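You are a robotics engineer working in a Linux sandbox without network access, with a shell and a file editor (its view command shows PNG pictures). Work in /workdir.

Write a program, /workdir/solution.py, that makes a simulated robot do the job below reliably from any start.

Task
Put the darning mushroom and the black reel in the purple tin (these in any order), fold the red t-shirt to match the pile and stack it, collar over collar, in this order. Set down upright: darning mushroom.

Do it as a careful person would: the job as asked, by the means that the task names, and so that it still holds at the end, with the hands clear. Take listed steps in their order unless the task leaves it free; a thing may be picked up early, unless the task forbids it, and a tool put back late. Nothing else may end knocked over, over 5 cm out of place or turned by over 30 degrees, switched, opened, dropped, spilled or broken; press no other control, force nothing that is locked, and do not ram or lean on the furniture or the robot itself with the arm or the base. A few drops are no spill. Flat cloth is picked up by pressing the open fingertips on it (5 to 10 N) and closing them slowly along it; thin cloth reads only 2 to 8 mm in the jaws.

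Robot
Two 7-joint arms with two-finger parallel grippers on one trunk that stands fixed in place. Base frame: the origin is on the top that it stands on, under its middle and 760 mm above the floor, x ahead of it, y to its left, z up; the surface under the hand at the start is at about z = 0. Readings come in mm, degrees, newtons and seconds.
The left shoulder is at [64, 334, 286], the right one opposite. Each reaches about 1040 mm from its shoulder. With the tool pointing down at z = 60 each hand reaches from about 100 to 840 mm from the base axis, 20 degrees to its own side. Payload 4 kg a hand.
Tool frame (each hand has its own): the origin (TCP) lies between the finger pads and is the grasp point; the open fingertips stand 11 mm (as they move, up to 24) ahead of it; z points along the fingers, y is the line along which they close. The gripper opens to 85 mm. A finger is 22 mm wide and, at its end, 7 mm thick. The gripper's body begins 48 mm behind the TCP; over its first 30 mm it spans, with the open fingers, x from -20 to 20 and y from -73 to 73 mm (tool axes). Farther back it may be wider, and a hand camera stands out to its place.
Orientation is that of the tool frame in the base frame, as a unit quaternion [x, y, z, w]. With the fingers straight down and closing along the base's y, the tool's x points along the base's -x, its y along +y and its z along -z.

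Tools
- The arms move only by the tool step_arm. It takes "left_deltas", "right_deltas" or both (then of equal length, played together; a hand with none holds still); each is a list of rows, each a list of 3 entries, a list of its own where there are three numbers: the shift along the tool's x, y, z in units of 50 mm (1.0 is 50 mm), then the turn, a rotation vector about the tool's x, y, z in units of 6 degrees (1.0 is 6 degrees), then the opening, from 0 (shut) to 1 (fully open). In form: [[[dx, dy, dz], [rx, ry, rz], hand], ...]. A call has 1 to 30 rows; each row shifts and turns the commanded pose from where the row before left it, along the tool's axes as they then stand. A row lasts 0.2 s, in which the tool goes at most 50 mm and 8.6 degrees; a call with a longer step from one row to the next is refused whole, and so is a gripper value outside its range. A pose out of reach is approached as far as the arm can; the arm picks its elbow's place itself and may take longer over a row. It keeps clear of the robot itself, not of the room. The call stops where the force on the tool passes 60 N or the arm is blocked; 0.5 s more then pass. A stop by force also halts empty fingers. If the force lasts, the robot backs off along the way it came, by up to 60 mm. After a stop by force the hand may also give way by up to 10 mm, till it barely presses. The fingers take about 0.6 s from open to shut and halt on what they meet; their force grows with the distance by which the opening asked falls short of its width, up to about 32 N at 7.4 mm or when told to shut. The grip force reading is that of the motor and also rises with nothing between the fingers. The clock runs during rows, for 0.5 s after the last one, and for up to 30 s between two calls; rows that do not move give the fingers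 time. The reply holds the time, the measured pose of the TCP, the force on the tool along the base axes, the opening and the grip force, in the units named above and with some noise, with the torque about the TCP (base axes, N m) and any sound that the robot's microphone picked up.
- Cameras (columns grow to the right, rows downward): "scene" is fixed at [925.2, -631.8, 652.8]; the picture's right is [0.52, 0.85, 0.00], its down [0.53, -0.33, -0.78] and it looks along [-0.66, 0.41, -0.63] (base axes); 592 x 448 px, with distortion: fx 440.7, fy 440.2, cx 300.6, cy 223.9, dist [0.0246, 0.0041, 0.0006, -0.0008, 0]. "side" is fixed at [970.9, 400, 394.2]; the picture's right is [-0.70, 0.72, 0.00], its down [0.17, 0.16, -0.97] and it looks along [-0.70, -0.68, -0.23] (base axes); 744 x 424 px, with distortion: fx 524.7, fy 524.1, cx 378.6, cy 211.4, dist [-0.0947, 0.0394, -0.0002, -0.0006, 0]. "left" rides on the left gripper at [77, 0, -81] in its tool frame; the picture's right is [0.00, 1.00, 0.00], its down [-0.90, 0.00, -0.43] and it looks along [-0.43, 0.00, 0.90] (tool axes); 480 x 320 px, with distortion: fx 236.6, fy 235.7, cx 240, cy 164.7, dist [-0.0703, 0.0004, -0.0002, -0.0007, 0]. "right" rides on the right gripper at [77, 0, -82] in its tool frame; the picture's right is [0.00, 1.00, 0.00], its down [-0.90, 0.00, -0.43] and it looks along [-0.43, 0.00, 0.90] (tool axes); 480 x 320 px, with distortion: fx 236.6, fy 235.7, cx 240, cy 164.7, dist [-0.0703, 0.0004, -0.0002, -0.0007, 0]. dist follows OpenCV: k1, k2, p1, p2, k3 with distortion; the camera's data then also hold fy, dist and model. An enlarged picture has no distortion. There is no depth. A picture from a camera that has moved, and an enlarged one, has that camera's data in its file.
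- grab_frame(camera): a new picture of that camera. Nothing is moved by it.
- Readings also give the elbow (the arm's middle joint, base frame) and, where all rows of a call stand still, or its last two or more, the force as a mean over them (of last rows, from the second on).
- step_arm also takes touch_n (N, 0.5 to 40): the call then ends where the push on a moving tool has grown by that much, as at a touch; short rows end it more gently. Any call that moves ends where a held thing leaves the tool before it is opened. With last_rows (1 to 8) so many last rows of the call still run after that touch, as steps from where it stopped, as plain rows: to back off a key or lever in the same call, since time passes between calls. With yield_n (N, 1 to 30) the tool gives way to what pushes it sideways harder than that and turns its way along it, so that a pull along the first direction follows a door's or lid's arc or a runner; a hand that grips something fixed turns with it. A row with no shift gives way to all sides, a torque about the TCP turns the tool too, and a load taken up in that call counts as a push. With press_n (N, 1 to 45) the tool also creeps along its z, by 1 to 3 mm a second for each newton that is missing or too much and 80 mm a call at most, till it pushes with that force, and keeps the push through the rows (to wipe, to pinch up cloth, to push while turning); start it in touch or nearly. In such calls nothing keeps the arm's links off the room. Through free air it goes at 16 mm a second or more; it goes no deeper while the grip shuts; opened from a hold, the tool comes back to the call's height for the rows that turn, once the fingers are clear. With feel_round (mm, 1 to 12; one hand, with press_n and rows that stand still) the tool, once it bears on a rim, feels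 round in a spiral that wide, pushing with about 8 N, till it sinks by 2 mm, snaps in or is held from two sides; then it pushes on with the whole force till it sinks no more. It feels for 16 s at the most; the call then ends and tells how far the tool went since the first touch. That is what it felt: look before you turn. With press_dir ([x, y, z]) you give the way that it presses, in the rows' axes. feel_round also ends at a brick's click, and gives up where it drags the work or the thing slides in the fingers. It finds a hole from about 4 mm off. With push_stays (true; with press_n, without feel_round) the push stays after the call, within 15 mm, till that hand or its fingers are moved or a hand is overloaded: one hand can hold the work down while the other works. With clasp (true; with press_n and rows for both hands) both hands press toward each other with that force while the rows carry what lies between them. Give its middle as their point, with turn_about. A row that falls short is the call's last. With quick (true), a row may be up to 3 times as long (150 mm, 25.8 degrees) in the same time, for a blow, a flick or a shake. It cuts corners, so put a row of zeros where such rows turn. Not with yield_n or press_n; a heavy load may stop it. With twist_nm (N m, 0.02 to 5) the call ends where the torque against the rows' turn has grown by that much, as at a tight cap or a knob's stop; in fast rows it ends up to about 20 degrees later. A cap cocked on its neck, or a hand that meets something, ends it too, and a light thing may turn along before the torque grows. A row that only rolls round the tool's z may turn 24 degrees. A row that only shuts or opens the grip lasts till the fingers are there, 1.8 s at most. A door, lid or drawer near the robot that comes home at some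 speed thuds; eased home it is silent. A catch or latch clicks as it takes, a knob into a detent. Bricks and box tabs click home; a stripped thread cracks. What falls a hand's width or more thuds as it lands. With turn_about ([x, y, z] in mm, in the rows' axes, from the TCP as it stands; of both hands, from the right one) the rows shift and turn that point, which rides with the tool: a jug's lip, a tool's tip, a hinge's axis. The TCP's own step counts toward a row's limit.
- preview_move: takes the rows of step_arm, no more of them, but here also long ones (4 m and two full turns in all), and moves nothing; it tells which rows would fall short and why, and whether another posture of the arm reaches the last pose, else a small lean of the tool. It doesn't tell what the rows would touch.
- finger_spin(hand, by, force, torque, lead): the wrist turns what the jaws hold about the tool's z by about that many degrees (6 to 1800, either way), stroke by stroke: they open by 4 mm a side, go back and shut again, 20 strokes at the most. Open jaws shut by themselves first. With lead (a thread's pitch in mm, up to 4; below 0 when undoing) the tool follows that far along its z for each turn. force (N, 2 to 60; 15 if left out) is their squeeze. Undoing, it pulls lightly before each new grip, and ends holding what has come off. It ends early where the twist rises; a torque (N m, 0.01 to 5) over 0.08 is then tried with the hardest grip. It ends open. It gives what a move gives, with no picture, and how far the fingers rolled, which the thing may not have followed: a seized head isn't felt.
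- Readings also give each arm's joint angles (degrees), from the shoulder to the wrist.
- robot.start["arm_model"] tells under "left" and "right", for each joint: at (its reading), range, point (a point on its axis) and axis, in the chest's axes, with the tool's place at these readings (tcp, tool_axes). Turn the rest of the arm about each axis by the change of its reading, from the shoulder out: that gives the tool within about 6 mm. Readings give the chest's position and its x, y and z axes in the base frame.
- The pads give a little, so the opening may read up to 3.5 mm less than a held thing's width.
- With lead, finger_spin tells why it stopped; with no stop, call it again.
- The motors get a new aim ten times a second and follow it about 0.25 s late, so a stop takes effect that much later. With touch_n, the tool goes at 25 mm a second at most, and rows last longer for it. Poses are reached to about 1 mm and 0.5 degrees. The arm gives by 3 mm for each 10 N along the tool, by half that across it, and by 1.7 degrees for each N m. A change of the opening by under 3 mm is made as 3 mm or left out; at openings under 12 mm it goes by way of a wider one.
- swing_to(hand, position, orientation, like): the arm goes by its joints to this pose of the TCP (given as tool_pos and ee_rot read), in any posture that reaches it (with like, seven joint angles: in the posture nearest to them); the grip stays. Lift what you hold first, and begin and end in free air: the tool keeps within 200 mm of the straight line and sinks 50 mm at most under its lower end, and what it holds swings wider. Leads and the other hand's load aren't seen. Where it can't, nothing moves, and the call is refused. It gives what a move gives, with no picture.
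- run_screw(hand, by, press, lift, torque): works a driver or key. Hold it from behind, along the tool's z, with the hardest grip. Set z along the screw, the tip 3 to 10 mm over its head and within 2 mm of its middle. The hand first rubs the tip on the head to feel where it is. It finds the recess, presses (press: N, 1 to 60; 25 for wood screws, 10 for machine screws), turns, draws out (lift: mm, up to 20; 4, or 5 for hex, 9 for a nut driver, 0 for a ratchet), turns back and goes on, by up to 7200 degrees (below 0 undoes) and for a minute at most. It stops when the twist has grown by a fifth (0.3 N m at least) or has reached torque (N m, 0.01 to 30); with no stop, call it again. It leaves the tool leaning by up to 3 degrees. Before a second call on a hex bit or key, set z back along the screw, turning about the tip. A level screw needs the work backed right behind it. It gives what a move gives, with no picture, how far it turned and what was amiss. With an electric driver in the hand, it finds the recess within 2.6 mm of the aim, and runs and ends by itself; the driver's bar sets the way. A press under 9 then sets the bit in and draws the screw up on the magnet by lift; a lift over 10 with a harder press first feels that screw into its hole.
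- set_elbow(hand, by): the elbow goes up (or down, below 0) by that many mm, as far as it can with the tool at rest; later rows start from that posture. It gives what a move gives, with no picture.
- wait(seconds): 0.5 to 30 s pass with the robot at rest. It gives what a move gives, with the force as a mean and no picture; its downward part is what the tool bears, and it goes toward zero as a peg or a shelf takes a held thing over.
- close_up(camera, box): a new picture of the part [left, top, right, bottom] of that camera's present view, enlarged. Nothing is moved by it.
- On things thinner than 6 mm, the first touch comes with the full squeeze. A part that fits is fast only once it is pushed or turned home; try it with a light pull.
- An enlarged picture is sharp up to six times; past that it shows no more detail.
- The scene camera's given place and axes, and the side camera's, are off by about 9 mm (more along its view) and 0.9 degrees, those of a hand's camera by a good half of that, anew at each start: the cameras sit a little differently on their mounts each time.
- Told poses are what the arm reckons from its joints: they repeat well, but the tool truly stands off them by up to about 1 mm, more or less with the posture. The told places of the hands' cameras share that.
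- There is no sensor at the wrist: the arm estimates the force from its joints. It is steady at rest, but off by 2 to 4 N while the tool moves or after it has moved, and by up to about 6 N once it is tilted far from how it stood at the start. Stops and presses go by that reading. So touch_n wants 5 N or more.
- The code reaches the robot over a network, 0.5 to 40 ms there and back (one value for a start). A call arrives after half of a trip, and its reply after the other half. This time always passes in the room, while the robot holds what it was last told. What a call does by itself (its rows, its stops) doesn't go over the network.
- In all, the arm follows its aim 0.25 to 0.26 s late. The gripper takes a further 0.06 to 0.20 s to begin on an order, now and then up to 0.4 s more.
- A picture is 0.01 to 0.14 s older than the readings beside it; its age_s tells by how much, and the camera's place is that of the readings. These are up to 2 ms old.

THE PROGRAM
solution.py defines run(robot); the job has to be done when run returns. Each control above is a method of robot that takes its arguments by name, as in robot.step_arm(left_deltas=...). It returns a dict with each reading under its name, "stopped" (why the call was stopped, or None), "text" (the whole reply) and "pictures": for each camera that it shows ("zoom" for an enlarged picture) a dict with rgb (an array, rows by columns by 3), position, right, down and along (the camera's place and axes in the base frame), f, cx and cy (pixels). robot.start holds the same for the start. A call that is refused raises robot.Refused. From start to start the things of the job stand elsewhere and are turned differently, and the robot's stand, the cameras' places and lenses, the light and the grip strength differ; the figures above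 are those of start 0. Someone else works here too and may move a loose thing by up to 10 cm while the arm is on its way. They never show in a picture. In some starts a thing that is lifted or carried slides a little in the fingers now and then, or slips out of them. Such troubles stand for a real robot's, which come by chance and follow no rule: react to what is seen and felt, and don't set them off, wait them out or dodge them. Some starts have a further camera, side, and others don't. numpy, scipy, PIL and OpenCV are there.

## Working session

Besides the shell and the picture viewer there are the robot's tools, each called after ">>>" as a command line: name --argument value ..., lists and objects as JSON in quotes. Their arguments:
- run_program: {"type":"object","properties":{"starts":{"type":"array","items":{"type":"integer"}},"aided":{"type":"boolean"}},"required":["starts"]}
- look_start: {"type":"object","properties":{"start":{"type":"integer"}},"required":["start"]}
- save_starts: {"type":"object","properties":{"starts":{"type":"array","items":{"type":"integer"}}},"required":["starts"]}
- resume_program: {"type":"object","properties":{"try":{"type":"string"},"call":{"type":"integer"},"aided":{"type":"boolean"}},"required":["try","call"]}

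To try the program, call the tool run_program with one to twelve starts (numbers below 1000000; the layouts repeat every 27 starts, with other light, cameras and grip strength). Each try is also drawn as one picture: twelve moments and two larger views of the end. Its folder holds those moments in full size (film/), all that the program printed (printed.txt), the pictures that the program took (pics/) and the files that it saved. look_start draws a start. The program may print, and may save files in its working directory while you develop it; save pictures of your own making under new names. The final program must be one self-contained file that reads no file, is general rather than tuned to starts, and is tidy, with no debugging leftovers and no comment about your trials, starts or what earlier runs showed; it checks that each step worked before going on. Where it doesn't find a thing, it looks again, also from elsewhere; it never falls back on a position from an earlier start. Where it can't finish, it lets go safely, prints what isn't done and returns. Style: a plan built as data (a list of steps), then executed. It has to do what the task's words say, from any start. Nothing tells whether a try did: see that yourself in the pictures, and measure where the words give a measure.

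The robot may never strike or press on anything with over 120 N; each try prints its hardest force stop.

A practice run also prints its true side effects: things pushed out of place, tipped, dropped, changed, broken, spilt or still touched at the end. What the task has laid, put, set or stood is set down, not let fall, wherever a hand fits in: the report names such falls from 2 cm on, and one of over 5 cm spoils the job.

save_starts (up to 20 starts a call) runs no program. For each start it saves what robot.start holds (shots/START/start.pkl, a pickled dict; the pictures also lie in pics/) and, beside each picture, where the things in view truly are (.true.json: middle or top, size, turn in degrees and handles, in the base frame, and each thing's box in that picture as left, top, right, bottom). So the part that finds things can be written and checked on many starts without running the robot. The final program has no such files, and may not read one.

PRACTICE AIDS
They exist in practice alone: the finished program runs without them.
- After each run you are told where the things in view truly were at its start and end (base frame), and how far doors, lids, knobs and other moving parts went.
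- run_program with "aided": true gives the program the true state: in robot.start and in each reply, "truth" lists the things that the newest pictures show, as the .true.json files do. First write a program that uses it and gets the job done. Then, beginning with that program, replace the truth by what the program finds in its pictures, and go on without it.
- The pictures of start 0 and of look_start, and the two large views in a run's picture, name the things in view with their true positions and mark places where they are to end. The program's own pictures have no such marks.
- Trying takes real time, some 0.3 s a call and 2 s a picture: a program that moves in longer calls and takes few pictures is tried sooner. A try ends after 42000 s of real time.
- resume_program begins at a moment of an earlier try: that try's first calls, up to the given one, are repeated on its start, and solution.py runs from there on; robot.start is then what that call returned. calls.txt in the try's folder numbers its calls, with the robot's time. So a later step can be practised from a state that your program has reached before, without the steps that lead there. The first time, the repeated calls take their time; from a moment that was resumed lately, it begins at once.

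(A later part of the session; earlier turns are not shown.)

```bash
cd /workdir && cat src/e_tin.py src/f_desk.py src/j_job.py
```

```text
# ---------------------------------------------------------------- the tin

BOARD_TOP, TIN_FLOOR, TIN_RIM, TIN_SIZE = 9.0, 13.0, 45.0, np.array([150.0, 100.0])
MATCH, SLOT, HOVER = 0.58, 31.0, 47.0
MUSHROOM_PROFILE = ((0, 26), (6, 27), (15, 10), (64, 11))
REEL_RINGS = ((0, 2, 4, 5, 6.5, 9.5, 11.5, 12.5), (-0.7, -0.55, 0.9, 0.6, -0.3, -0.3, 0.8, 0.85))


def find_mushroom(view, near, radius, base):
    """Its place, by the outline that it has in this view when it stands, and the match from 0 to 1."""
    sheet, patch, place = Sheet(near, radius + 70, 1.5), Sheet((0, 0), 120, 1.5), near
    rgb, seen = view.from_above(sheet, base)
    evidence = opened(is_pale_wood(rgb) & seen, 3).astype(np.float32)
    for reach in (radius, 15):
        eye = view.position - np.r_[place, base]
        rims = [(ring(np.zeros(2), r, 16) * eye[2] - eye[:2] * h) / (eye[2] - h) for h, r in MUSHROOM_PROFILE]
        solid = np.any([patch.fill(convex_hull(np.r_[a, b])) for a, b in zip(rims, rims[1:])], 0)
        around = between(patch.distance(solid), 4, 15)
        score = cv2.filter2D(evidence, -1, (solid / solid.sum() - 2 * around / around.sum()).astype(np.float32))
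        score[norm(sheet.points - place) > reach] = -1
        place = sheet.points[score > score.max() - 0.02].mean(0)
    return place, score.max()


def find_reel(view, near, radius, base):
    """Its place, by the light and dark rings on its top, and the match from 0 to 1."""
    sheet, radii = Sheet(near, radius + 15, 0.75), norm(Sheet((0, 0), 12.75, 0.75).points)
    rgb, seen = view.from_above(sheet, base + 40)
    light, (warm, yellow, _) = np.log(rgb.sum(-1) + 9), tints(rgb)
    weights = (radii < 12.5) / np.maximum(radii, 2)
    weights /= weights.sum()
    rings = np.interp(radii, *REEL_RINGS)
    rings -= (weights * rings).sum()

    def mean(image, factor=1.0):
        return cv2.filter2D(image.astype(np.float32), -1, (weights * factor).astype(np.float32))

    score = mean(light, rings) / np.sqrt((mean(light ** 2) - mean(light) ** 2 + 0.01) * (weights * rings ** 2).sum())
    score[(norm(sheet.points - near) > radius) | (mean(seen) < 0.6) | (mean(np.hypot(warm, yellow)) > 0.35)] = 0
    return sheet.points.reshape(-1, 2)[score.argmax()], score.max()


@dataclass(frozen=True)
class Thing:
    """A round thing that stands upright; its profile lists (height, radius) from the foot up."""
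    name: str
    find: object
    profile: tuple
    grip_height: float
    grip_width: float


MUSHROOM = Thing("darning mushroom", find_mushroom, MUSHROOM_PROFILE, 50, 21)
REEL = Thing("black reel", find_reel, ((0, 13), (40, 13)), 33, 25)


class Tin:
    """Puts things into the purple tin."""

    def __init__(self, eyes):
        self.eyes, self.arms, self.planner = eyes, eyes.arms, eyes.planner
        self.frame = Frame(eyes.search(is_purple, TIN_RIM, TIN_SIZE.prod()), np.array([1.0, 0.0]))
        self.places = {}

    def level(self, place):
        return TIN_FLOOR if (np.abs(self.frame.local(place)) < TIN_SIZE / 2 - 8).all() else BOARD_TOP

    def track(self, view):
        """Fits the tin's rim to a view that may show only a part of it; tells whether it shows enough."""
        sheet = Sheet(self.frame.origin, 220, 2.0)
        rgb, seen = view.from_above(sheet, TIN_RIM)
        purple = is_purple(rgb) & seen
        if sheet.area(purple) < 0.09 * TIN_SIZE.prod():
            return False
        outside = seen & ~ndimage.binary_fill_holes(purple) & ~is_pale_wood(rgb)
        evidence, patch, fits = (purple - 0.5 * outside).astype(np.float32), Sheet((0, 0), 120, 2.0), []
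        eye = view.position - np.r_[self.frame.origin, BOARD_TOP]
        for angle in heading(self.frame.axis) + np.arange(-90, 90, 3):
            rim = corners_of(Frame(np.zeros(2), toward(angle)), *TIN_SIZE)
            foot = 0.96 * rim + (eye[:2] - rim) * (TIN_RIM - BOARD_TOP) / eye[2]
            solid = patch.fill(convex_hull(np.r_[rim, foot]))
            score = cv2.filter2D(evidence, -1, solid.astype(np.float32))
            score -= 3 * norm(sheet.points - self.frame.origin).clip(0, 60)
            fits.append((score.max(), Frame(sheet.points[score > score.max() - 3].mean(0), toward(angle))))
        before, stowed = self.frame, list(filter(self.is_stowed, self.places))
        self.frame = max(fits, key=lambda fit: fit[0])[1]
        if norm(self.frame.origin - before.origin) > 15:
            self.places.update({thing: self.frame.at(*before.local(self.places[thing])) for thing in stowed})
        return True

    def locate(self, thing, view, near, radius):
        """Notes the thing's place if this view shows it standing; tells whether it does."""
        place, match = thing.find(view, near, radius, self.level(near))
        if match > MATCH:
            self.places[thing] = thing.find(view, place, 15, self.level(place))[0]
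        return match > MATCH

    def look_closely(self, thing, hand, view, others=()):
        """Enlarges the likeliest part of a view, and then the other parts, till one shows the thing."""
        spots = [thing.find(view, self.frame.origin, 290, BOARD_TOP)[0], *others]
        return any(self.locate(thing, self.eyes.close_up(hand, view, at_level(ring(spot, 100), BOARD_TOP)), spot, 150)
                   for spot in spots)

    def look_for(self, thing):
        """Finds the tin and a thing in or around it, from above and then from other sides."""
        for shift in np.r_[np.zeros((1, 2)), ring(np.zeros(2), 150, 4)]:
            centre = (self.places.get(thing, self.frame.origin) + self.frame.origin) / 2 + shift
            hand, view = self.eyes.overlook(at_level(ring(centre, 180), BOARD_TOP), (420, 480))
            if not self.track(view):
                self.frame = Frame(self.eyes.search(is_purple, TIN_RIM, TIN_SIZE.prod()), self.frame.axis)
            elif self.look_closely(thing, hand, view, ring(self.frame.origin, 140, 5)):
                self.look_closely(REEL if thing == MUSHROOM else MUSHROOM, hand, view)
                return
        raise Trouble(f"the {thing.name} is not to be seen standing")

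    def target(self, thing):
        """The half of the tin that is farther from the other thing, be that inside or still outside."""
        others = [place for other, place in self.places.items() if other != thing] or [self.frame.at(SLOT)]
        return max((self.frame.at(way * SLOT) for way in (1, -1)), key=lambda half: norm(half - others[0]))

    def obstacles(self, thing):
        """The place, radius and top of each part of the rim and of the other thing."""
        rim = corners_of(self.frame, *TIN_SIZE)
        obstacles = [(a + share * (b - a), 4, TIN_RIM) for a, b in zip(rim, np.roll(rim, 1, 0))
                     for share in np.arange(0, 1, 0.1)]
        return obstacles + [(spot, radius, self.level(spot) + height) for other, spot in self.places.items()
                            for height, radius in other.profile[1:] if other != thing]

    def grasp_options(self, hand, thing, place, base, yaw, leans):
        """Costs of holding the thing there with the hand leaning about its closing line, and the aim."""
        tilts = leans[:, None] * toward(yaw)
        axes = tool_axes(yaw, tilts)
        centre = np.r_[place, base + thing.grip_height]
        aim = Aim(centre + FINGERTIP * axes[..., 2], yaw, thing.grip_width + 28, tilts=tilts)
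        half = aim.gap / 2
        fingers = centre + np.array([(x, side * y, z) for x in (-13, 13) for side in (1, -1) for y, z in (
            (half + 7, 22), (half + 12, 0), (half + 24, -20), (66, -45), (73, -70))]) @ axes.transpose(0, 2, 1)
        room = np.min([np.hypot((norm(fingers[..., :2] - spot) - radius).clip(0), (fingers[..., 2] - top).clip(0))
                       for spot, radius, top in self.obstacles(thing)], (0, 2))
        raised = replace(aim, point=aim.point + [0, 0, 70])
        return (np.maximum(self.planner.options(hand, aim)[1], self.planner.options(hand, raised)[1])
                + over(14 - room, 6)), aim

    def plan(self, thing, hands):
        """The hand and its poses for taking the thing and for setting it down, with the same lean."""
        leans, best = np.arange(-48.0, 49, 6), None
        place, target = self.places[thing], self.target(thing)
        for hand in hands:
            yaws = self.planner.bearing(hand, place) + np.arange(-150, 151, 15)
            picks = [self.grasp_options(hand, thing, place, self.level(place), yaw, leans) for yaw in yaws]
            puts = [self.grasp_options(hand, thing, target, TIN_FLOOR, yaw, leans) for yaw in yaws]
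            for (pick_cost, pick), (put_cost, put) in itertools.product(picks, puts):
                cost = (pick_cost + put_cost + abs(put.yaw - pick.yaw) / 120
                        + abs(pick.yaw - self.arms.pose[hand][YAW]) / 300)
                if best is None or cost.min() < best[0]:
                    best = cost.min(), hand, *(aim.pose(cost.argmin()) for aim in (pick, put))
        if best[0] > 4 * FEASIBLE:
            raise Trouble(f"no hand can get at the {thing.name}")
        return best[1:]

    def approach(self, thing):
        """Hovers just over the thing until a last look finds it under the fingers."""
        for _ in range(3):
            planned = self.places[thing]
            hand, pick, put = self.plan(thing, HANDS)
            self.arms.travel({hand: moved(pick, up=HOVER)}, later=[{hand: pick}, {hand: put}])
            if not self.locate(thing, self.eyes.view(hand), planned, 70):
                break
            if norm(self.places[thing] - planned) < 18:
                return hand, moved(pick, self.places[thing] - planned), put
        raise Trouble(f"the {thing.name} is not where it was seen")

    def check_hold(self, hand, thing):
        if abs(self.arms.gap(hand) - thing.grip_width) > 8:
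            raise Trouble(f"the {thing.name} is not in the fingers")

    def is_stowed(self, thing):
        return thing in self.places and self.level(self.places[thing]) == TIN_FLOOR

    def pick_up(self, thing, hand, pick):
        arms = self.arms
        arms.move({hand: moved(pick, up=HOVER)}, {hand: moved(pick, up=12)}, {hand: pick}, step=25)
        if abs(arms.gap(hand) - pick[GAP]) > 3 or norm(arms.force(hand)) > 15:
            arms.shift([hand], up=HOVER + 20)
            raise Trouble(f"a finger has met the {thing.name}")
        arms.shift([hand], gap=thing.grip_width + 6)
        arms.shift([hand], gap=0)
        self.check_hold(hand, thing)

    def retrack(self, hand, higher):
        """Finds the tin again from the carrying hand, if need be from a higher pose."""
        if not self.track(self.eyes.view(hand)):
            self.arms.carry([{hand: higher}])
            if not self.track(self.eyes.view(hand)):
                raise Trouble("the tin is out of sight")

    def set_down(self, thing, hand, put):
        """Carries the held thing low over what is in its way and stands it in the tin, wherever that now is."""
        arms, target = self.arms, self.target(thing)
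        way = np.linspace(self.places[thing], target, 30)
        tops = [top for spot, radius, top in self.obstacles(thing) if norm(way - spot).min() < radius + 36]
        clear = max(tops + [TIN_RIM]) + 13 - TIN_FLOOR
        arms.move({hand: moved(arms.pose[hand], up=clear + 4)}, {hand: moved(put, up=clear)}, step=22)
        touches = []
        for inward in (0.0, 0.25, 0.5):
            self.check_hold(hand, thing)
            self.retrack(hand, moved(put, up=clear + 130))
            place = moved(put, self.target(thing) + inward * (self.frame.origin - self.target(thing)) - target)
            arms.move({hand: moved(place, up=clear)}, step=15)
            arms.move({hand: moved(place, up=-14)}, step=3, touch_n=5)
            touches.append(arms.pose[hand][2] - put[2])
            if touches[-1] < 7 or len(touches) == 3 or len(touches) == 2 and np.ptp(touches) < 2.5:
                break
            arms.move({hand: moved(place, up=clear)}, step=22)
        arms.shift([hand], gap=thing.grip_width + 14, rows=3)
        arms.shift([hand], up=90, step=25)

    def stow(self, thing):
        self.look_for(thing)
        if not self.is_stowed(thing):
            hand, pick, put = self.approach(thing)
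            self.pick_up(thing, hand, pick)
            self.set_down(thing, hand, moved(put, gap=0))
            if not self.locate(thing, self.eyes.view(hand), self.target(thing), 40):
                self.look_for(thing)
        if not self.is_stowed(thing):
            raise Trouble(f"the {thing.name} is not seen standing in the tin")


# ---------------------------------------------------------------- the desk

PILE_TOP, PILE_EDGE, PILE_RIM, PILE_AREA = 51.0, 42.0, 11.0, 40000.0
WORK_DEPTH, TALL_HEIGHT = 595.0, 220.0


class Desk:
    """The pile, with its axis from collar to bottom edge, and the free part of the table beside it."""

    def __init__(self, eyes, tin):
        self.eyes, self.tin = eyes, tin
        self.pile = self.pile_size = None
        self.shirt_place = eyes.search(is_red, 20, 0.2 * SHIRT_AREA)
        views = [self.find_pile(ring(eyes.search(is_yellow, PILE_TOP, PILE_AREA), 160))]
        across = self.pile.local(self.shirt_place)[1]
        for along in (-40, -165, -290):
            strip = corners_of(Frame(self.pile.at(along, across), self.pile.axis), 330, 660)
            views.append(eyes.overlook(at_level(strip, 0), (520, 600))[1])
        self.sheet = Sheet(self.pile.at(-150, across), 800, 4.0)
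        free = self.free_ground(views)
        self.clearances = self.sheet.distance(~free & (self.overhang(self.sheet.points) < -10))
        self.places = self.sheet.points[::6, ::6][free[::6, ::6]]

    def find_pile(self, expected):
        hand, view, sheet, mask = self.eyes.inspect(is_yellow, PILE_EDGE, PILE_AREA, expected)
        frame, size = rectangle(sheet, opened(mask, 3))
        if not 0.75 < size.prod() / PILE_AREA < 1.3:
            raise Trouble("the pile is not seen clearly")
        close = self.eyes.close_up(hand, view, at_level(corners_of(frame, *size + 30), PILE_TOP))
        ends = [neckline(close, Frame(frame.at(way * (size[0] / 2 - 14)), way * frame.axis), PILE_TOP, is_yellow)
                for way in (1, -1)]
        self.pile, self.pile_size = Frame(frame.origin, frame.axis * np.sign(ends[1] - ends[0])), size + PILE_RIM
        return view

    def overhang(self, points):
        """How far points lie beyond the table, which is trusted only as far out as the pile's board reaches."""
        return dot(points - self.pile.origin, self.pile.axis) - (self.pile_size[0] / 2 + 24)

    def free_ground(self, views):
        sheet = self.sheet
        wood, plain, shirt = (np.zeros(sheet.points.shape[:2], bool) for _ in range(3))
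        for view in views:
            rgb, seen = view.from_above(sheet, 0)
            for mask, match in zip((wood, plain, shirt), (*table_tops(rgb), is_red(rgb))):
                mask |= match & seen
        shirt = sheet.distance(largest(opened(shirt, 2))) < 25
        blocked = sheet.fill(corners_of(self.pile, *self.pile_size + 27)) | (self.overhang(sheet.points) > 0)
        blocked |= sheet.distance(sheet.fill(corners_of(self.tin.frame, *TIN_SIZE))) < 28
        for centre, radius, _ in self.eyes.planner.columns:
            blocked |= norm(sheet.points - centre) < radius + 5
        plain = largest(opened(closed(plain, 1) & ~blocked, 3) | shirt)
        free = closed(opened(wood, 1) | plain, 3) & ~blocked
        labels = ndimage.label(~free)[0]
        specks = (np.bincount(labels.ravel()) * sheet.step ** 2 < 700)[labels]
        return largest(opened(free | specks, 12))

    def heights(self, points):
        """How high the things at these places may be; at the back of the desk they may be tall."""
        clearance, at_back = self.sheet.read(self.clearances, points), self.overhang(points) < -WORK_DEPTH
        by_pile = (np.abs(self.pile.local(points)) < self.pile_size / 2 + (0, 50)).all(-1)
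        return np.select([by_pile, at_back & (clearance < 75), clearance < 25],
                         [PILE_EDGE, TALL_HEIGHT, CLUTTER_HEIGHT])

    def level(self, point):
        return PILE_TOP * (np.abs(self.pile.local(point)) < self.pile_size / 2 + 5).all()

    def crowding(self, points, overhang=0.0):
        """A cost for cloth at these places."""
        return over(24 - self.sheet.read(self.clearances, points), 14) + over(self.overhang(points) - overhang, 12)


# ---------------------------------------------------------------- the job

class Job:
    """The robot's parts, and what has been found of the things."""

    def __init__(self, robot):
        self.arms = Arms(robot, Planner(robot.start))
        self.eyes = Eyes(robot, self.arms)
        self.tin = self.shirt = None

    def find_tin(self):
        self.tin = Tin(self.eyes)

    def survey_desk(self):
        desk = Desk(self.eyes, self.tin)
        self.arms.planner.heights = desk.heights
        self.shirt = Shirt(self.eyes, desk)

    def let_go(self):
        """Lowers whatever the hands may hold till they touch, opens them and raises them."""
        arms = self.arms
        holding = [hand for hand in HANDS if arms.pose[hand][GAP] == 0 and arms.gap(hand) > HELD_GAP]
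        with suppress(Trouble):
            if holding:
                arms.carry([{hand: moved(arms.pose[hand], up=min(0, 90 - arms.pose[hand][2])) for hand in holding}])
                arms.move({hand: moved(arms.pose[hand], up=min(0, 15 - arms.pose[hand][2])) for hand in holding},
                          step=5, touch_n=6)
        for hand in HANDS:
            with suppress(Trouble):
                if arms.pose[hand][GAP] < 40:
                    arms.shift([hand], gap=42)
                if arms.pose[hand][2] < 110:
                    arms.shift([hand], up=110 - arms.pose[hand][2])


@dataclass
class Step:
    """A part of the job; the plan goes on without one that is not needed by those after it."""
    name: str
    action: object
    tries: int = 5
    needed: bool = True


SPREAD = Step("spread the shirt face down", lambda job: job.shirt.spread(), 8)
PLAN = [
    Step("calibrate the hand cameras", lambda job: job.eyes.calibrate()),
    Step("find the tin", lambda job: job.find_tin()),
    Step("stand the darning mushroom in the tin", lambda job: job.tin.stow(MUSHROOM), needed=False),
    Step("stand the black reel in the tin", lambda job: job.tin.stow(REEL), needed=False),
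    Step("survey the desk", lambda job: job.survey_desk()),
    SPREAD,
    Step("fold in the shirt's left side", lambda job: job.shirt.fold_side(1)),
    Step("fold in the shirt's right side", lambda job: job.shirt.fold_side(-1)),
    Step("fold the shirt's upper half down", lambda job: job.shirt.halve()),
    Step("stack the shirt on the pile", lambda job: job.shirt.stack()),
]


def run(robot):
    job, index, failures, undone = Job(robot), 0, [0] * len(PLAN), []
    while index < len(PLAN):
        step = PLAN[index]
        try:
            step.action(job)
            index += 1
        except (Trouble, robot.Refused) as trouble:
            print(f"{step.name}: {trouble}")
            job.let_go()
            failures[index] += 1
            if failures[index] < step.tries:
                index = PLAN.index(SPREAD) if isinstance(trouble, Untidy) else index
            else:
                end = len(PLAN) if step.needed else index + 1
                undone, index = undone + [left.name for left in PLAN[index:end]], end
    print("not done: " + "; ".join(undone) if undone else "all steps are done")
```

```bash
cd /workdir && cat src/g_cloth.py
```

```text
# ---------------------------------------------------------------- handling cloth

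INSET, THIN, HELD_GAP, PINCH_HOVER, IN_TURN, MOST_PITCH = 24.0, 2.0, 0.5, 70.0, 2.5, 15.0
LEANS = np.arange(-54.0, 55, 6)


def heel(lean):
    """How far the middle of a leaning fingertip lies beside its lower corner."""
    return 10 * np.cos(np.radians(lean)) * np.clip(lean / 11, -1, 1)


@dataclass
class Hold:
    """A pinch at an edge: the inner finger comes down on the spot and the outer one sweeps the edge up to it."""
    spot: np.ndarray
    inward: np.ndarray
    ground: float = 0.0
    thickness: float = THIN
    leeway: float = 35.0
    inset: float = INSET
    least_gap: float = HELD_GAP

    @property
    def gap(self):
        return self.inset + 16

    def variants(self):
        """The hold itself and turned about its spot, each with a cost."""
        return [(2.0 * abs(way), replace(self, inward=toward(heading(self.inward) + way * self.leeway)))
                for way in (0, 1, -1)]

    def aim(self, yaw):
        side, lean = left_of(self.inward), np.radians(LEANS)
        tilts = LEANS[:, None] * side + np.degrees(np.arcsin(self.thickness / self.gap)) * self.inward
        height = (self.ground - 0.5 + self.thickness / 2 + 10 * np.abs(np.sin(lean))
                  - (FINGERTIP - finger_length(self.gap)) * np.cos(lean))
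        place = self.spot - self.gap / 2 * self.inward + heel(LEANS)[:, None] * side
        return Aim(np.c_[place, height], yaw, self.gap, tilts=tilts)

    def heights(self, pose):
        """How high the inner and the outer fingertip stand."""
        axes, half = axes_of(pose), max(pose[GAP], self.thickness) / 2
        way = np.sign(axes[:2, 1] @ self.inward)
        corners = np.array([[(x, side * (half + y), finger_length(2 * half)) for x in (-11, 11) for y in (0, 7)]
                            for side in (way, -way)])
        return tcp_of(pose)[2] + (corners @ axes[2]).min(1)

    def seated(self, pose, heights):
        """The pose pitched and raised so that its fingertips stand at these heights, the inner one at any rate."""
        pose = pose.copy()
        for _ in range(4):
            pitch, misses = pose[TILT] @ self.inward, heights - self.heights(pose)
            wanted = pitch + np.degrees((misses[0] - misses[1]) / (max(pose[GAP], self.thickness) + 7))
            pose[TILT] += (np.clip(wanted, 0, MOST_PITCH) - pitch) * self.inward
        return moved(pose, up=heights[0] - self.heights(pose)[0])

    def closing(self, pose, share):
        """The pose part way through shutting on the inner finger, with both fingertips kept down."""
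        return self.seated(moved(pose, share * (self.gap / 2 - 2) * self.inward, gap=(1 - share) * self.gap),
                           self.heights(pose))


def landing_aim(point, yaw):
    """An aim for letting go, with no finger lower than the point and little lean along the closing line."""
    ahead, sideways = (grid.ravel()[:, None] for grid in np.meshgrid(LEANS, np.arange(-24.0, 25, 8)))
    rise = 10 * np.abs(np.sin(np.radians(ahead))) + 15 * np.abs(np.sin(np.radians(sideways)))
    return Aim(point + rise * [0, 0, 1], yaw, tilts=ahead * toward(yaw) + sideways * toward(yaw + 90),
               extra=(sideways[:, 0] / 12) ** 2)


@dataclass
class Move:
    """Pinch, carry along a course of ({hand: point}, turn), and let go with a stroke that lays the edge flat.

    A hand that changes its lean twists the cloth in it; `steadiness` is the weight given to avoiding that.
    `steer` is told how far from their holds the hands have pinched, and yields courses with the stages to run.
    """
    holds: dict
    course: list
    stroke: np.ndarray
    outcome: np.ndarray = None
    span: float = 0.0
    cost: float = 0.0
    relay: object = None
    steadiness: float = 0.0
    steer: object = None
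    yaws: dict = None
    pinches: list = None
    path: list = None

    def key(self):
        return id(self.course), self.steadiness, tuple(self.yaws.values())

    def relaxed(self, price=0.0):
        """The move with less weight on steady hands."""
        return replace(self, steadiness=self.steadiness / 4, cost=self.cost + price)


def laying_profile(depth, run_up):
    """Places along and above the ground through which cloth of that depth is lowered so that it trails."""
    return ((depth + 75 + run_up, depth + 36), (depth - 25 + 0.9 * run_up, depth - 20),
            (0.6 * depth + 0.2 * run_up, 0.6 * depth), (50, 48), (0, 10))


def laying_course(holds, span, frame, side, depth, run_up, level=0.0):
    """Lifts the cloth till it hangs, and lowers it while moving, so that it trails along the frame's axis."""
    spots, profile = {hand: hold.spot for hand, hold in holds.items()}, laying_profile(depth, run_up)
    across = {hand: side * span / 2 * (1 if hand == "left" else -1) for hand in holds}
    if len(holds) == 2:
        turn = wrap(heading(side * left_of(frame.axis)) - heading(spots["left"] - spots["right"]))
    else:
        turn = wrap(heading(frame.axis) - heading(*(hold.inward for hold in holds.values())))
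    course = [({hand: np.r_[frame.at(along, across[hand]), level + height] for hand in holds}, turn)
              for along, height in profile]
    middle, top = np.mean(list(spots.values()), 0), frame.at(profile[0][0])
    lift = Frame(middle + 0.3 * (top - middle), toward(heading(side * left_of(frame.axis)) - 0.7 * turn))
    height = depth + level + 30 if level else 0.85 * depth
    return [({hand: np.r_[lift.at(side * across[hand]), height] for hand in holds}, 0.3 * turn)] + course


def folding_course(spots, landings):
    """Arcs over which the held edges turn over from these spots to their landing points."""
    course = []
    for angle in np.radians([35, 70, 110, 145, 180]):
        share, points = (1 - np.cos(angle)) / 2, {}
        for hand, spot in spots.items():
            start = np.r_[spot, 4]
            way = landings[hand] - start
            points[hand] = start + share * way + [0, 0, (6 + 0.35 * norm(way)) * np.sin(angle)]
        course.append((points, 0.0))
    return course


def hovering(hands, poses, up=PINCH_HOVER):
    """The poses with these hands raised."""
    return {hand: moved(pose, up=up * (hand in hands)) for hand, pose in poses.items()}


class ClothHands:
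    """Plans and makes moves with cloth in one hand or both."""

    def __init__(self, eyes):
        self.eyes, self.arms, self.planner = eyes, eyes.arms, eyes.planner
        self.thicknesses, self.missed, self.moves_made = [], [], 0

    def grips(self, hand, hold):
        """The best few ways for a hand to take this hold, with its camera on either side.

        Each is its whole cost, the part of it that is due to turning the hold, the hold and the yaw.
        """
        grips, bearing = [], self.planner.bearing(hand, hold.spot)
        for side in (90, -90):
            options = []
            for cost, variant in hold.variants():
                yaw = bearing + wrap(heading(variant.inward) + side - bearing)
                options.append((cost + self.planner.fit({hand: variant.aim(yaw)})[1], cost, variant, yaw))
            grips += sorted(options, key=lambda option: option[0])[:2]
        grips.sort(key=lambda grip: grip[0])
        return [grip for grip in grips if grip[0] < grips[0][0] + 4 * FEASIBLE]

    def stage(self, move, points, turn, last):
        """Poses for one stage of a course, with the hands turned as far as they can, and the cost."""
        aims, twist = {}, 0.0
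        pinches = {hand: poses[hand] for hands, poses in move.pinches for hand in hands}
        for hand, point in points.items():
            bearing, wanted = self.planner.bearing(hand, point), move.yaws[hand] + turn
            yaw = np.clip(wanted, bearing - 130, bearing + 130)
            twist += (yaw - wanted) ** 2 * ((len(points) - 0.97) / 625 + move.steadiness)
            point = point + (not move.span) * np.r_[heel(lean_of(pinches[hand])) * toward(yaw), 0]
            aim = Aim(point, yaw)
            if last:
                before, after = (landing_aim(point + share * np.r_[move.stroke, 0], yaw) for share in (0, 1))
                costs = [self.planner.options(hand, landing)[1] for landing in (before, after)]
                aim = replace(before, extra=before.extra + (costs[1] - costs[0]).clip(0))
            aims[hand] = aim.steadied(pinches[hand], move.steadiness)
        poses, cost = self.planner.fit(aims)
        return poses, cost + twist

    def trace(self, move, bound=np.inf):
        """Poses along a move's course and their worst cost; gives up once that passes the bound."""
        path, worst = [], 0.0
        for points, turn in reversed(move.course):
            if worst < bound:
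                poses, cost = self.stage(move, points, turn, not path)
                path, worst = [poses] + path, max(worst, cost)
        return path, worst

    def pinch_aim(self, move, hand):
        """The aim for a hold, which favours the leans that the hand can still have where it lets go."""
        aim, (points, turn) = move.holds[hand].aim(move.yaws[hand]), move.course[-1]
        landing = landing_aim(points[hand], move.yaws[hand] + turn)
        changes = aim.leans()[:, None] - landing.leans()
        costs = (self.planner.options(hand, landing)[1] + move.steadiness * changes ** 2).min(1)
        return replace(aim, extra=costs - costs.min())

    def pinches(self, move):
        """The cost and the list of (hands, poses) for taking the holds at once or, where it is tight, in turn."""
        holds, aims = move.holds, {hand: self.pinch_aim(move, hand) for hand in move.holds}
        poses, cost = self.planner.fit(aims)
        options = [(cost, [(list(holds), poses)])]
        for one, two in itertools.permutations(holds, 2) if cost > IN_TURN + 1 else ():
            waiting = Aim(np.r_[holds[two].spot, holds[two].ground + PINCH_HOVER + 20], move.yaws[two], holds[two].gap)
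            first, first_cost = self.planner.fit({one: aims[one], two: waiting})
            place = first[one][:2] + holds[one].gap / 2 * holds[one].inward
            holding = Aim(np.r_[place, holds[one].ground + 26], move.yaws[one])
            second, cost = self.planner.fit({two: aims[two], one: holding.steadied(first[one], move.steadiness / 4)})
            options.append((IN_TURN + first_cost + cost, [([one], first), ([two], second)]))
        return min(options, key=lambda option: option[0])

    def plan(self, move, bound, barred):
        """The move with the cheapest hand poses filled in, or None if it costs more than the bound."""
        best = None
        base = move.cost + 8 * sum(norm(hold.spot - spot) < 30 for hold in move.holds.values() for spot in self.missed)
        for grips in itertools.product(*(self.grips(hand, hold) for hand, hold in move.holds.items())):
            alone, turning, holds, yaws = (dict(zip(move.holds, values)) for values in zip(*grips))
            option = replace(move, holds=holds, yaws=yaws)
            if base + sum(alone.values()) < bound and option.key() not in barred:
                cost, option.pinches = self.pinches(option)
                cost += base + sum(turning.values())
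                option.path, worst = self.trace(option, bound - cost)
                if cost + worst < bound:
                    bound = option.cost = cost + worst
                    best = option
        return best

    def choose(self, moves, limit=3 * FEASIBLE, barred=()):
        """The cheapest of these moves, or None if all of them cost more than the limit."""
        best = None
        for move in sorted(moves, key=lambda move: move.cost):
            bound = best.cost if best else limit
            if move.cost < bound:
                best = self.plan(move, bound, barred) or best
        return best

    def get_ready(self, move):
        """Brings the hands over the holds; tells whether the arms can make the whole move from there."""
        way = [poses for hands, pinch in move.pinches for poses in (hovering(hands, pinch), pinch)] + move.path
        try:
            self.arms.travel(way[0], way[1:])
        except Shortfall:
            return False
        return self.arms.can_follow(way[1:2] + self.planner.ease({**self.arms.pose, **way[1]}, way[2:]))

    def make(self, moves, cloth, limit):
        """Makes the cheapest of these moves that the arms can follow, and gives it; None if there is none."""
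        moves, barred = list(moves), []
        moves += [move.relaxed(FEASIBLE) for move in moves if move.steadiness]
        while len(barred) < 6:
            move = self.choose(moves, limit, barred)
            if move is None:
                break
            if self.get_ready(move):
                self.perform(move, cloth)
                return move
            barred.append(move.key())
        return None

    def find_edge(self, hands, edge, z, reach):
        """How far an edge lies from these points, by a close look from the hands; None if it is not within reach."""
        sheet = Sheet(edge.mean(0), np.ptp(edge, axis=0).max() / 2 + reach + 40, 1.0)
        pictures = [self.eyes.view(hand).from_above(sheet, z) for hand in hands]
        red = opened(np.all([is_red(rgb) | ~seen for rgb, seen in pictures], 0), 1)
        unseen = np.all([~seen for _, seen in pictures], 0)
        nearest = ndimage.distance_transform_edt(unseen, return_distances=False, return_indices=True)
        distance = sheet.distance(red[tuple(nearest)])
        shifts = np.array(list(itertools.product(np.arange(-reach, reach + 1), repeat=2)))
        misfit = np.abs(sheet.read(distance, edge + shifts[:, None])).clip(0, 10).mean(1)
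        return shifts[(misfit + 1.9 * norm(shifts) / reach).argmin()] if misfit.min() < 8.5 else None

    def correction(self, hand, hold, cloth):
        """How far a hold lies from where it was seen before."""
        distances = norm(cloth.outline - (hold.spot - hold.inset * hold.inward))
        shift = self.find_edge([hand], cloth.outline[distances < max(38, distances.min() + 10)], hold.ground + 6, 24.0)
        if shift is None:
            self.missed.append(hold.spot)
            raise Trouble("the cloth is not where it was seen")
        return shift

    def check_holds(self, hands):
        if any(self.arms.gap(hand) < HELD_GAP for hand in hands):
            raise Trouble("the cloth is not in the fingers")

    def press_on(self, holds, poses, force):
        """Touches down with the inner fingers and then with the outer ones; gives poses in which both press."""
        arms, steep, inner = self.arms, {}, {}
        arms.come_down({hand: hold.seated(poses[hand], np.full(2, hold.ground - 2)) for hand, hold in holds.items()})
        for hand, hold in holds.items():
            inner[hand] = hold.heights(arms.now(hand))[0]
            outer = max(hold.ground, inner[hand] - hold.thickness - 5)
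            steep[hand] = hold.seated(poses[hand], np.array([inner[hand] + 3, outer]))
        arms.move(hovering(steep, steep, 2), hovering(steep, steep, -3.5), rows=2)
        return {hand: hold.seated(poses[hand], np.r_[inner[hand], hold.heights(arms.now(hand))[1]] - GIVE * force)
                for hand, hold in holds.items()}

    def pinch(self, holds, poses, cloth):
        """Presses the open fingertips on the cloth and closes them along it; a hand with too little tries again."""
        arms = self.arms
        poses = {hand: moved(poses[hand], self.correction(hand, hold, cloth)) for hand, hold in holds.items()}
        arms.move(hovering(poses, poses, 55), hovering(poses, poses, 32))
        for force, enough in ((10, 1.0), (14, 1.0), (18, 0.5)):
            pressed = self.press_on({hand: holds[hand] for hand in poses}, poses, force)
            shares = np.linspace(0, 1, 1 + int(max(hold.gap for hold in holds.values()) / 5))
            arms.move(*({hand: holds[hand].closing(pose, share) for hand, pose in pressed.items()} for share in shares))
            poses = {hand: moved(pose, 5 * holds[hand].inward) for hand, pose in poses.items()
                     if arms.gap(hand) < max(HELD_GAP, enough * holds[hand].least_gap)}
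            if not poses:
                return
            arms.shift(poses, gap=18)
            arms.move(hovering(poses, poses, 14), rows=2)
        self.missed += [holds[hand].spot for hand in poses]
        raise Trouble("the cloth does not come into the fingers")

    def stretch(self, span):
        """Raises the two holds and draws them apart to this span, or till the cloth is taut; gives the span."""
        arms = self.arms
        height = max(pose[2] for pose in arms.pose.values()) + 80
        arms.carry([self.planner.fit({hand: Aim(np.r_[pose[:2], height], pose[YAW], liked=pose[TILT])
                                      for hand, pose in arms.pose.items()})[0]])
        line = arms.pose["left"][:2] - arms.pose["right"][:2]
        if span < norm(line) + 6:
            return norm(line)
        widening = unit(line) * (span - norm(line)) / 2
        slack = arms.move(self.planner.fit({
            hand: Aim(pose[:3] + np.r_[widening * way, 0], pose[YAW], liked=pose[TILT])
            for (hand, pose), way in zip(arms.pose.items(), (1, -1))})[0], step=5, touch_n=5)
        self.check_holds(HANDS)
        return norm(arms.pose["left"][:2] - arms.pose["right"][:2]) - (0 if slack else 10)

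    def narrowed(self, move, span):
        """The path for a held line of another length, with the change shared as suits the arms best."""
        options = []
        for share in (0.5, 0.0, 1.0):
            course = []
            for points, turn in move.course:
                change = unit(points["right"] - points["left"]) * (move.span - span)
                course.append(({"left": points["left"] + share * change,
                                "right": points["right"] - (1 - share) * change}, turn))
            path, cost = self.trace(replace(move, course=course))
            options.append((cost + abs(share - 0.5) * abs(move.span - span) / 20, path))
        return min(options, key=lambda option: option[0])[1]

    def perform(self, move, cloth):
        arms, places = self.arms, {}
        for hands, poses in move.pinches:
            if places:
                holding = {hand: np.r_[place, poses[hand][2:]] for hand, place in places.items()}
                arms.carry([hovering(hands, {**poses, **holding})])
            self.pinch({hand: move.holds[hand] for hand in hands}, poses, cloth)
            places.update({hand: arms.pose[hand][:2] for hand in hands})
        self.thicknesses, self.missed = [arms.gap(hand) for hand in move.holds], []
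        self.moves_made += 1
        if move.steer:
            for course, stages in move.steer(np.array([places[hand] - move.holds[hand].spot for hand in HANDS])):
                arms.carry(self.trace(replace(move, course=course))[0][stages])
        else:
            arms.carry(self.narrowed(move, self.stretch(move.span)) if move.span else move.path)
        self.check_holds(move.holds)
        self.let_go(move.holds, move.stroke)

    def let_go(self, hands, stroke):
        """Opens the jaws, tips the standing edge over with one finger and presses it down."""
        steps = ((0, 0, 18), (0, 0, 30), (0, 1, 30), (0.1, 4, 30), (0.4, 6, 30), (0.72, 2, 30), (0.95, -5, 30),
                 (1, -9, 30), (1, -9, 30), (1, 20, 30), (1, 66, 30))
        with suppress(Shortfall):
            self.arms.move(*({hand: moved(self.arms.pose[hand], share * stroke, up, gap) for hand in hands}
                             for share, up, gap in steps))
```

```bash
cd /workdir && cat src/h_spread.py
```

```text
# ---------------------------------------------------------------- spreading the shirt

FURTHER_MOVE, PLEATS, STROKE, RUN_UP = 5.0, 20.0, 34.0, 100.0
MOST_RELAYS, LAST_FRESH_START, MOST_MOVES = 9, 33, 42
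RELAY_PAIRS = [(a, b) for a, b in itertools.permutations(CORNERS, 2) if a[0] == b[0] or a[1] == b[1]]

# The ground that the laid cloth covers, behind and beside the held line.
LINE_SHAPE = mirrored([(-30, 0), (120, 55), (250, 70), (390, 70), (505, 30)])
LONG_SHAPE = mirrored([(-15, 0), (-15, 120), (0, 255), (110, 240), (220, 200), (330, 155), (330, 0)])
DEEP_SHAPE = mirrored([(-20, 60), (-10, 170), (120, 200), (250, 235), (350, 220), (430, 170), (430, 0)])
FLAT_SHAPE = np.r_[PATTERN, mirrored([(0, 50), (0, 105), (85, 158), (170, 158)])]


def corner_grip(corner, pair):
    """The way from a corner of a held pair to its pinch, and the pinch's inward direction, in the shirt's frame."""
    name, side = corner
    if name == "cuff":
        return INSET * CORNER_INWARD[corner], CORNER_INWARD[corner]
    if pair[0][0] == pair[1][0]:
        return np.array([INSET, -18.0 * side]), np.array([1.0, 0.0])
    return np.array([18.0, -INSET * side]), np.array([0.0, -side])


def spots_of(pair, face):
    """Where two corners are pinched, in the frame of a shirt that lies face down (1) or face up (-1)."""
    return [(CORNERS[corner] + corner_grip(corner, pair)[0]) * [1, face] for corner in pair]


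class Relay:
    """Laying the shirt flat by two of its corners, with a given face down."""

    def __init__(self, pair, face):
        self.pair, self.face = pair, face
        self.kind = pair[0][0] if pair[0][0] == pair[1][0] else "side"
        self.finishes = face == 1 and self.kind == "hem"
        left, right = spots_of(pair, face)
        middle, trailing = (left + right) / 2, left_of(unit(right - left))
        self.side = np.sign(trailing @ (SHIRT_MIDDLE - middle))
        self.held = Frame(middle, self.side * trailing)
        self.span, self.shape = norm(left - right), self.held.local(FLAT_SHAPE)

    def leaves_smooth(self, smooth):
        """Hanging from the cuffs shakes pleats out, hanging from the hem keeps them, and from a side makes them."""
        return self.kind == "cuff" or self.kind == "hem" and smooth

    def result(self, frames):
        """The shirt's frames after it has been laid from these frames of the held line."""
        origin, ahead = (frames.at(*self.held.local(np.array(point))) for point in ((0.0, 0.0), (1.0, 0.0)))
        return Frame(origin, ahead - origin)


class Placer:
    """Finds where on the desk the shirt can be laid so that the next moves are in reach."""

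    def __init__(self, desk, hands):
        self.desk, self.hands, self.planner = desk, hands, hands.planner
        self.relays = [Relay(pair, face) for pair in RELAY_PAIRS for face in (1, -1)]
        axes = toward(np.arange(0.0, 360, 10))
        self.frames = Frame(np.repeat(desk.places, len(axes), 0), np.tile(axes, (len(desk.places), 1)))
        self.samples = []
        self.sample_folds()
        self.least_cost = min(cost + self.side_cost(frame) for cost, frame in self.samples)
        self.rankings = self.rank_relays()

    @staticmethod
    def spaced(frames, cost, count, distance, angle):
        """The cheapest frames, with their costs, that differ by that distance or that angle."""
        cost, chosen = cost.copy(), []
        while len(chosen) < count and cost.min() < np.inf:
            best = Frame(frames.origin[cost.argmin()], frames.axis[cost.argmin()])
            chosen.append((cost.min(), best))
            cost[(norm(frames.origin - best.origin) < distance) & (frames.axis @ best.axis > toward(angle)[0])] = np.inf
        return chosen

    def layings(self, hands, span, side, shape, overhang, run_up=0.0):
        """The better frames for the held line, with cloth of this shape trailing along their axes, and their costs."""
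        frames, depth = self.frames, shape[:, 0].max()

        def reach(along, z):
            if len(hands) == 1:
                return self.planner.reach(hands[0], frames.at(along), z)
            return self.planner.reach_of_both(frames.at(along, side * span / 2), frames.at(along, -side * span / 2), z)

        top = laying_profile(depth, run_up)[0]
        cost = np.maximum(reach(0, 0), reach(*top))
        keep = np.argsort(cost + self.desk.crowding(frames.at(depth * 0.9), 40))[:len(cost) // 5]
        frames, cost = Frame(frames.origin[keep], frames.axis[keep]), cost[keep]
        cost += np.max([self.desk.crowding(frames.at(u, v), overhang) for u, v in shape], 0)
        trailing = shape[shape[:, 0] > depth / 2, 1]
        swept = itertools.product(np.linspace(depth + 30, top[0], 4), np.linspace(trailing.min(), trailing.max(), 7))
        return frames, cost + np.max([self.desk.crowding(frames.at(u, v), 250) for u, v in swept], 0)

    def rank(self, hands, span, side, shape, afterwards, overhang):
        frames, cost = self.layings(hands, span, side, shape, overhang)
        return self.spaced(frames, cost + afterwards(frames), 3, 70, 18)

    def side_cost(self, frames):
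        """A cost for folding in the sides of a shirt that lies in these frames."""
        return np.max([self.planner.reach_of_either(frames.at(u, side * v))
                       + self.desk.crowding(frames.at(u, side * v), -5)
                       for side in (1, -1) for u, v in ((-20, 80), (10, 150), (325, 225), (440, 70))], 0)

    def ending(self, frame):
        """The cost of folding a shirt in this frame in half and of stacking it, and how far to pull it for that."""
        before, after = ([(along, SHOULDER_HOLD), (along, -SHOULDER_HOLD)] for along in (NECK[0] - 6, -PAST_HEM))
        best = 5 * FEASIBLE, 0.0
        for pull, price in PULLS:
            swept = corners_of(Frame(frame.at(NECK[0] - 60 + pull / 2), frame.axis), pull, 190)
            price += self.desk.crowding(swept, 250).max()
            halving = self.hands.choose([halving_move(frame, before, 0, pull).relaxed(price)], best[0])
            stack = stack_move(Frame(frame.at(pull), frame.axis), after, -PAST_HEM - 6, HALF_CREASE, self.desk)
            stacking = halving and self.hands.choose([stack.relaxed(price)], best[0])
            if stacking:
                best = max(halving.cost, stacking.cost), pull
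        return best

    def sample_folds(self):
        """Rates the last moves in frames all over the desk, and then more densely among the better ones."""
        frames = self.frames
        ends = [self.planner.reach_of_both(frames.at(u, SHOULDER_HOLD), frames.at(u, -SHOULDER_HOLD))
                for u in (120, 400)]
        turn = np.abs(wrap(heading(frames.axis) - heading(self.desk.pile.axis)))
        cost = self.side_cost(frames) + np.max(ends, 0) + over(turn - 60, 15)
        for count, distance, angle in ((60, 45, 15), (30, 30, 8), (20, 20, 8)):
            chosen = self.spaced(frames, cost, count, distance, angle)
            self.samples += [(self.ending(frame)[0], frame) for _, frame in chosen]
            cost = self.folding_cost(frames)

    def folding_cost(self, frames):
        """A cost for folding and stacking a shirt that lies face down in these frames, from the samples around."""
        weights = np.array([np.exp(-(norm(frames.origin - frame.origin) / 30) ** 2
                                   - (norm(frames.axis - frame.axis) / 0.2) ** 2) for _, frame in self.samples])
        costs = np.array([cost for cost, _ in self.samples])
        return self.side_cost(frames) + (costs @ weights + 0.03 * 5 * FEASIBLE) / (weights.sum(0) + 0.03)

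    def rank_relays(self):
        """The best frames for each relay of a smooth or a pleated shirt, rated with all the moves that must follow."""
        layings, picks, costs = {}, {}, {}
        for relay in self.relays:
            layings[relay] = frames, cost = self.layings(HANDS, relay.span, relay.side, relay.shape, -10, RUN_UP)
            result = relay.result(frames)
            picks[relay] = {pair: self.planner.reach_of_both(*(result.at(*spot) for spot in spots_of(pair, relay.face)))
                            for pair in RELAY_PAIRS}
            folding = self.folding_cost(result) if relay.finishes else np.inf
            costs[relay, True] = cost + folding + over(folding - self.least_cost - FEASIBLE, 2.5)
            costs[relay, False] = costs[relay, True] + PLEATS
        for _ in range(4):
            least = {key: cost.min() for key, cost in costs.items()}
            for relay, smooth in costs:
                onward = np.min([picks[relay][other.pair] + least[other, relay.leaves_smooth(smooth)]
                                 for other in self.relays], 0)
                costs[relay, smooth] = np.minimum(costs[relay, smooth], layings[relay][1] + FURTHER_MOVE + onward)
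        least = {smooth: min(costs[relay, smooth].min() for relay in self.relays) for smooth in (True, False)}
        return {(relay, smooth): self.spaced(layings[relay][0], cost - least[smooth], 4, 70, 18)
                for (relay, smooth), cost in costs.items()}

    def line_frames(self, hand):
        def afterwards(frames):
            ends = frames.at(0), frames.at(460)
            return np.minimum(self.planner.reach_of_both(*ends), self.planner.reach_of_both(*ends[::-1]))
        if hand not in self.rankings:
            self.rankings[hand] = self.rank([hand], 0, 1, LINE_SHAPE, afterwards, -45)
        return self.rankings[hand]

    def sheet_frames(self, span, side, shape):
        def afterwards(frames):
            far = shape[:, 0].max() - 30
            return 0.4 * self.planner.reach_of_both(frames.at(far, side * 150), frames.at(far, -side * 150))
        if (span, side) not in self.rankings:
            self.rankings[span, side] = self.rank(HANDS, span, side, shape, afterwards, -30)
        return self.rankings[span, side]


class Spreader:
    """Turns the heap into a flat shirt, face down, one looked-at move after the other."""

    def __init__(self, shirt):
        self.shirt, self.desk, self.hands = shirt, shirt.desk, shirt.hands
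        self.placer = Placer(shirt.desk, shirt.hands)
        self.last, self.blind_lays, self.doubts, self.tried = None, 0, 0, []

    def laying(self, holds, span, side, shape, ranking, extra, relay=None):
        for cost, frame in ranking:
            course = laying_course(holds, span, frame, side, shape[:, 0].max(), RUN_UP if relay else 0)
            lift, top = (np.array(list(points.values()))[[0, -1], :2] for points, _ in course[:2])
            sweep = self.desk.crowding(np.linspace(np.linspace(*lift, 5), np.linspace(*top, 5), 5)[:-1], 250).max()
            yield Move(holds, course, -STROKE * frame.axis, np.array([frame.at(u, v) for u, v in shape]), span,
                       0.7 * cost + extra + min(0.7 * sweep, 2 * FEASIBLE), relay)

    def hold_at(self, tip):
        spot = tip.point + INSET * tip.inward
        return Hold(spot, tip.inward, self.desk.level(spot))

    def usable(self, *tips):
        """Whether one hand can pinch this tip, or the left and the right hand these two."""
        return all(self.desk.overhang(tip.point) < 5 for tip in tips) and (
            len(tips) == 1 or self.hands.planner.reach_of_both(*(tip.point for tip in tips)) < 14)

    def drags(self, cloth):
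        """Hanging the shirt from one tip and drawing it out into a line."""
        tips = [tip for tip in cloth.tips() if self.usable(tip)][:4]
        if len(tips) < 2:
            others = (cloth.tip_at(point) for point in cloth.outline[::len(cloth.outline) // 6])
            tips += filter(self.usable, others)
        for tip, hand in itertools.product(tips, HANDS):
            yield from self.laying({hand: self.hold_at(tip)}, 0, 1, LINE_SHAPE, self.placer.line_frames(hand),
                                   40 * (tip.share - 0.2) + 0.5)

    def stretches(self, tips, extra):
        """Stretching the shirt between two tips, whichever corners they may be."""
        span, shape = (470, LONG_SHAPE) if norm(tips[0].point - tips[1].point) > 345 else (290, DEEP_SHAPE)
        for order, side in itertools.product(itertools.permutations(tips), (1, -1)):
            if self.usable(*order):
                holds = {hand: self.hold_at(tip) for hand, tip in zip(HANDS, order)}
                yield from self.laying(holds, span, side, shape, self.placer.sheet_frames(span, side, shape), extra)

    def untanglings(self, cloth):
        """The two ends of a line; after a stretch, the tip that hung lowest and one of those that were held."""
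        tips = cloth.tips()
        if self.last is None or len(tips) < 2 or self.blind_lays >= 3:
            return
        held = [pose[:2] for pose in self.last.path[-1].values()]
        near = [min(tips, key=lambda tip: norm(tip.point - spot) + 150 * tip.share) for spot in held]
        if len(held) == 1:
            far = max(tips, key=lambda tip: norm(tip.point - held[0]) - 200 * tip.share)
        else:
            line = Frame(held[0], unit(held[1] - held[0]))
            far = max(tips, key=lambda tip: abs(line.local(tip.point)[1]) - 500 * tip.share)
        for tip, thickness in zip(near, self.hands.thicknesses):
            if norm(tip.point - far.point) > (300 if len(held) == 1 else 170):
                yield from self.stretches((tip, far), 15 * tip.share + 0.8 * thickness - 7)

    def relayings(self, cloth, lie, frame, face):
        """Laying the shirt flat by two neighbouring corners that are in sight."""
        corners = cloth.corners(lie, frame)
        smooth = lie.level if lie.folded else cloth.roughness(frame) < self.tolerance()
        for relay in self.placer.relays:
            pair = [(name, side * face) for name, side in relay.pair]
            if all(corner in corners for corner in pair) and self.usable(*(corners[corner] for corner in pair)):
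                repeats = len(list(itertools.takewhile(relay.kind.__eq__, reversed(self.tried))))
                holds, doubt = {}, (3.0 if smooth and relay.finishes else 8.0) * repeats
                for hand, corner in zip(HANDS, pair):
                    tip, (offset, inward) = corners[corner], map(frame.turned, corner_grip(corner, pair))
                    holds[hand] = self.hold_at(tip)
                    if corner[0] == "hem" and cloth.distance(tip.point + offset) < -9:
                        holds[hand] = replace(holds[hand], spot=tip.point + offset, inward=inward)
                    doubt += over(norm(tip.point - frame.at(*CORNERS[corner])) - 15, 20)
                yield from self.laying(holds, relay.span + 12, relay.side, relay.shape,
                                       self.placer.rankings[relay, smooth], doubt, relay)

    def tolerance(self):
        return 0.9 + 0.1 * min(self.doubts, 5)

    def can_be_folded(self, cloth, frame):
        """Whether the shirt lies smooth and in reach; each refusal makes the next verdict milder."""
        cost = self.placer.side_cost(frame) + self.placer.ending(frame)[0]
        good = max(cloth.roughness(frame), cost / (self.placer.least_cost + 1.4 * FEASIBLE)) < self.tolerance()
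        self.doubts += not good
        return good

    def spread(self):
        """Gives the frame of the flat shirt."""
        self.last = None
        while self.hands.moves_made < MOST_MOVES:
            cloth, move = self.shirt.look(), None
            lie, frame = cloth.recognise()
            if lie:
                face = self.last.relay.face if lie.folded and self.last and self.last.relay else 1
                if cloth.distance(frame.at(NAPE[0] - 30)) < 0 and self.shirt.shows_front(frame):
                    face = -1
                if face == 1 and not lie.folded and self.can_be_folded(cloth, frame):
                    self.tried = []
                    return frame
            untanglings, self.last = list(self.untanglings(cloth)), None
            if lie and len(self.tried) < MOST_RELAYS:
                move = self.shirt.handle(self.relayings(cloth, lie, frame, face), cloth, 6 * FEASIBLE)
                self.tried += [move.relay.kind] if move else []
            if move is None:
                move = self.shirt.handle(untanglings, cloth, 3 * FEASIBLE)
                self.blind_lays += 1
            if move is None:
                move, self.blind_lays, self.tried = self.shirt.handle(self.drags(cloth), cloth, 8 * FEASIBLE), 0, []
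            if move is None:
                raise Trouble("the shirt lies out of reach")
            self.last = move
        raise Trouble("the shirt does not come to lie flat")
```

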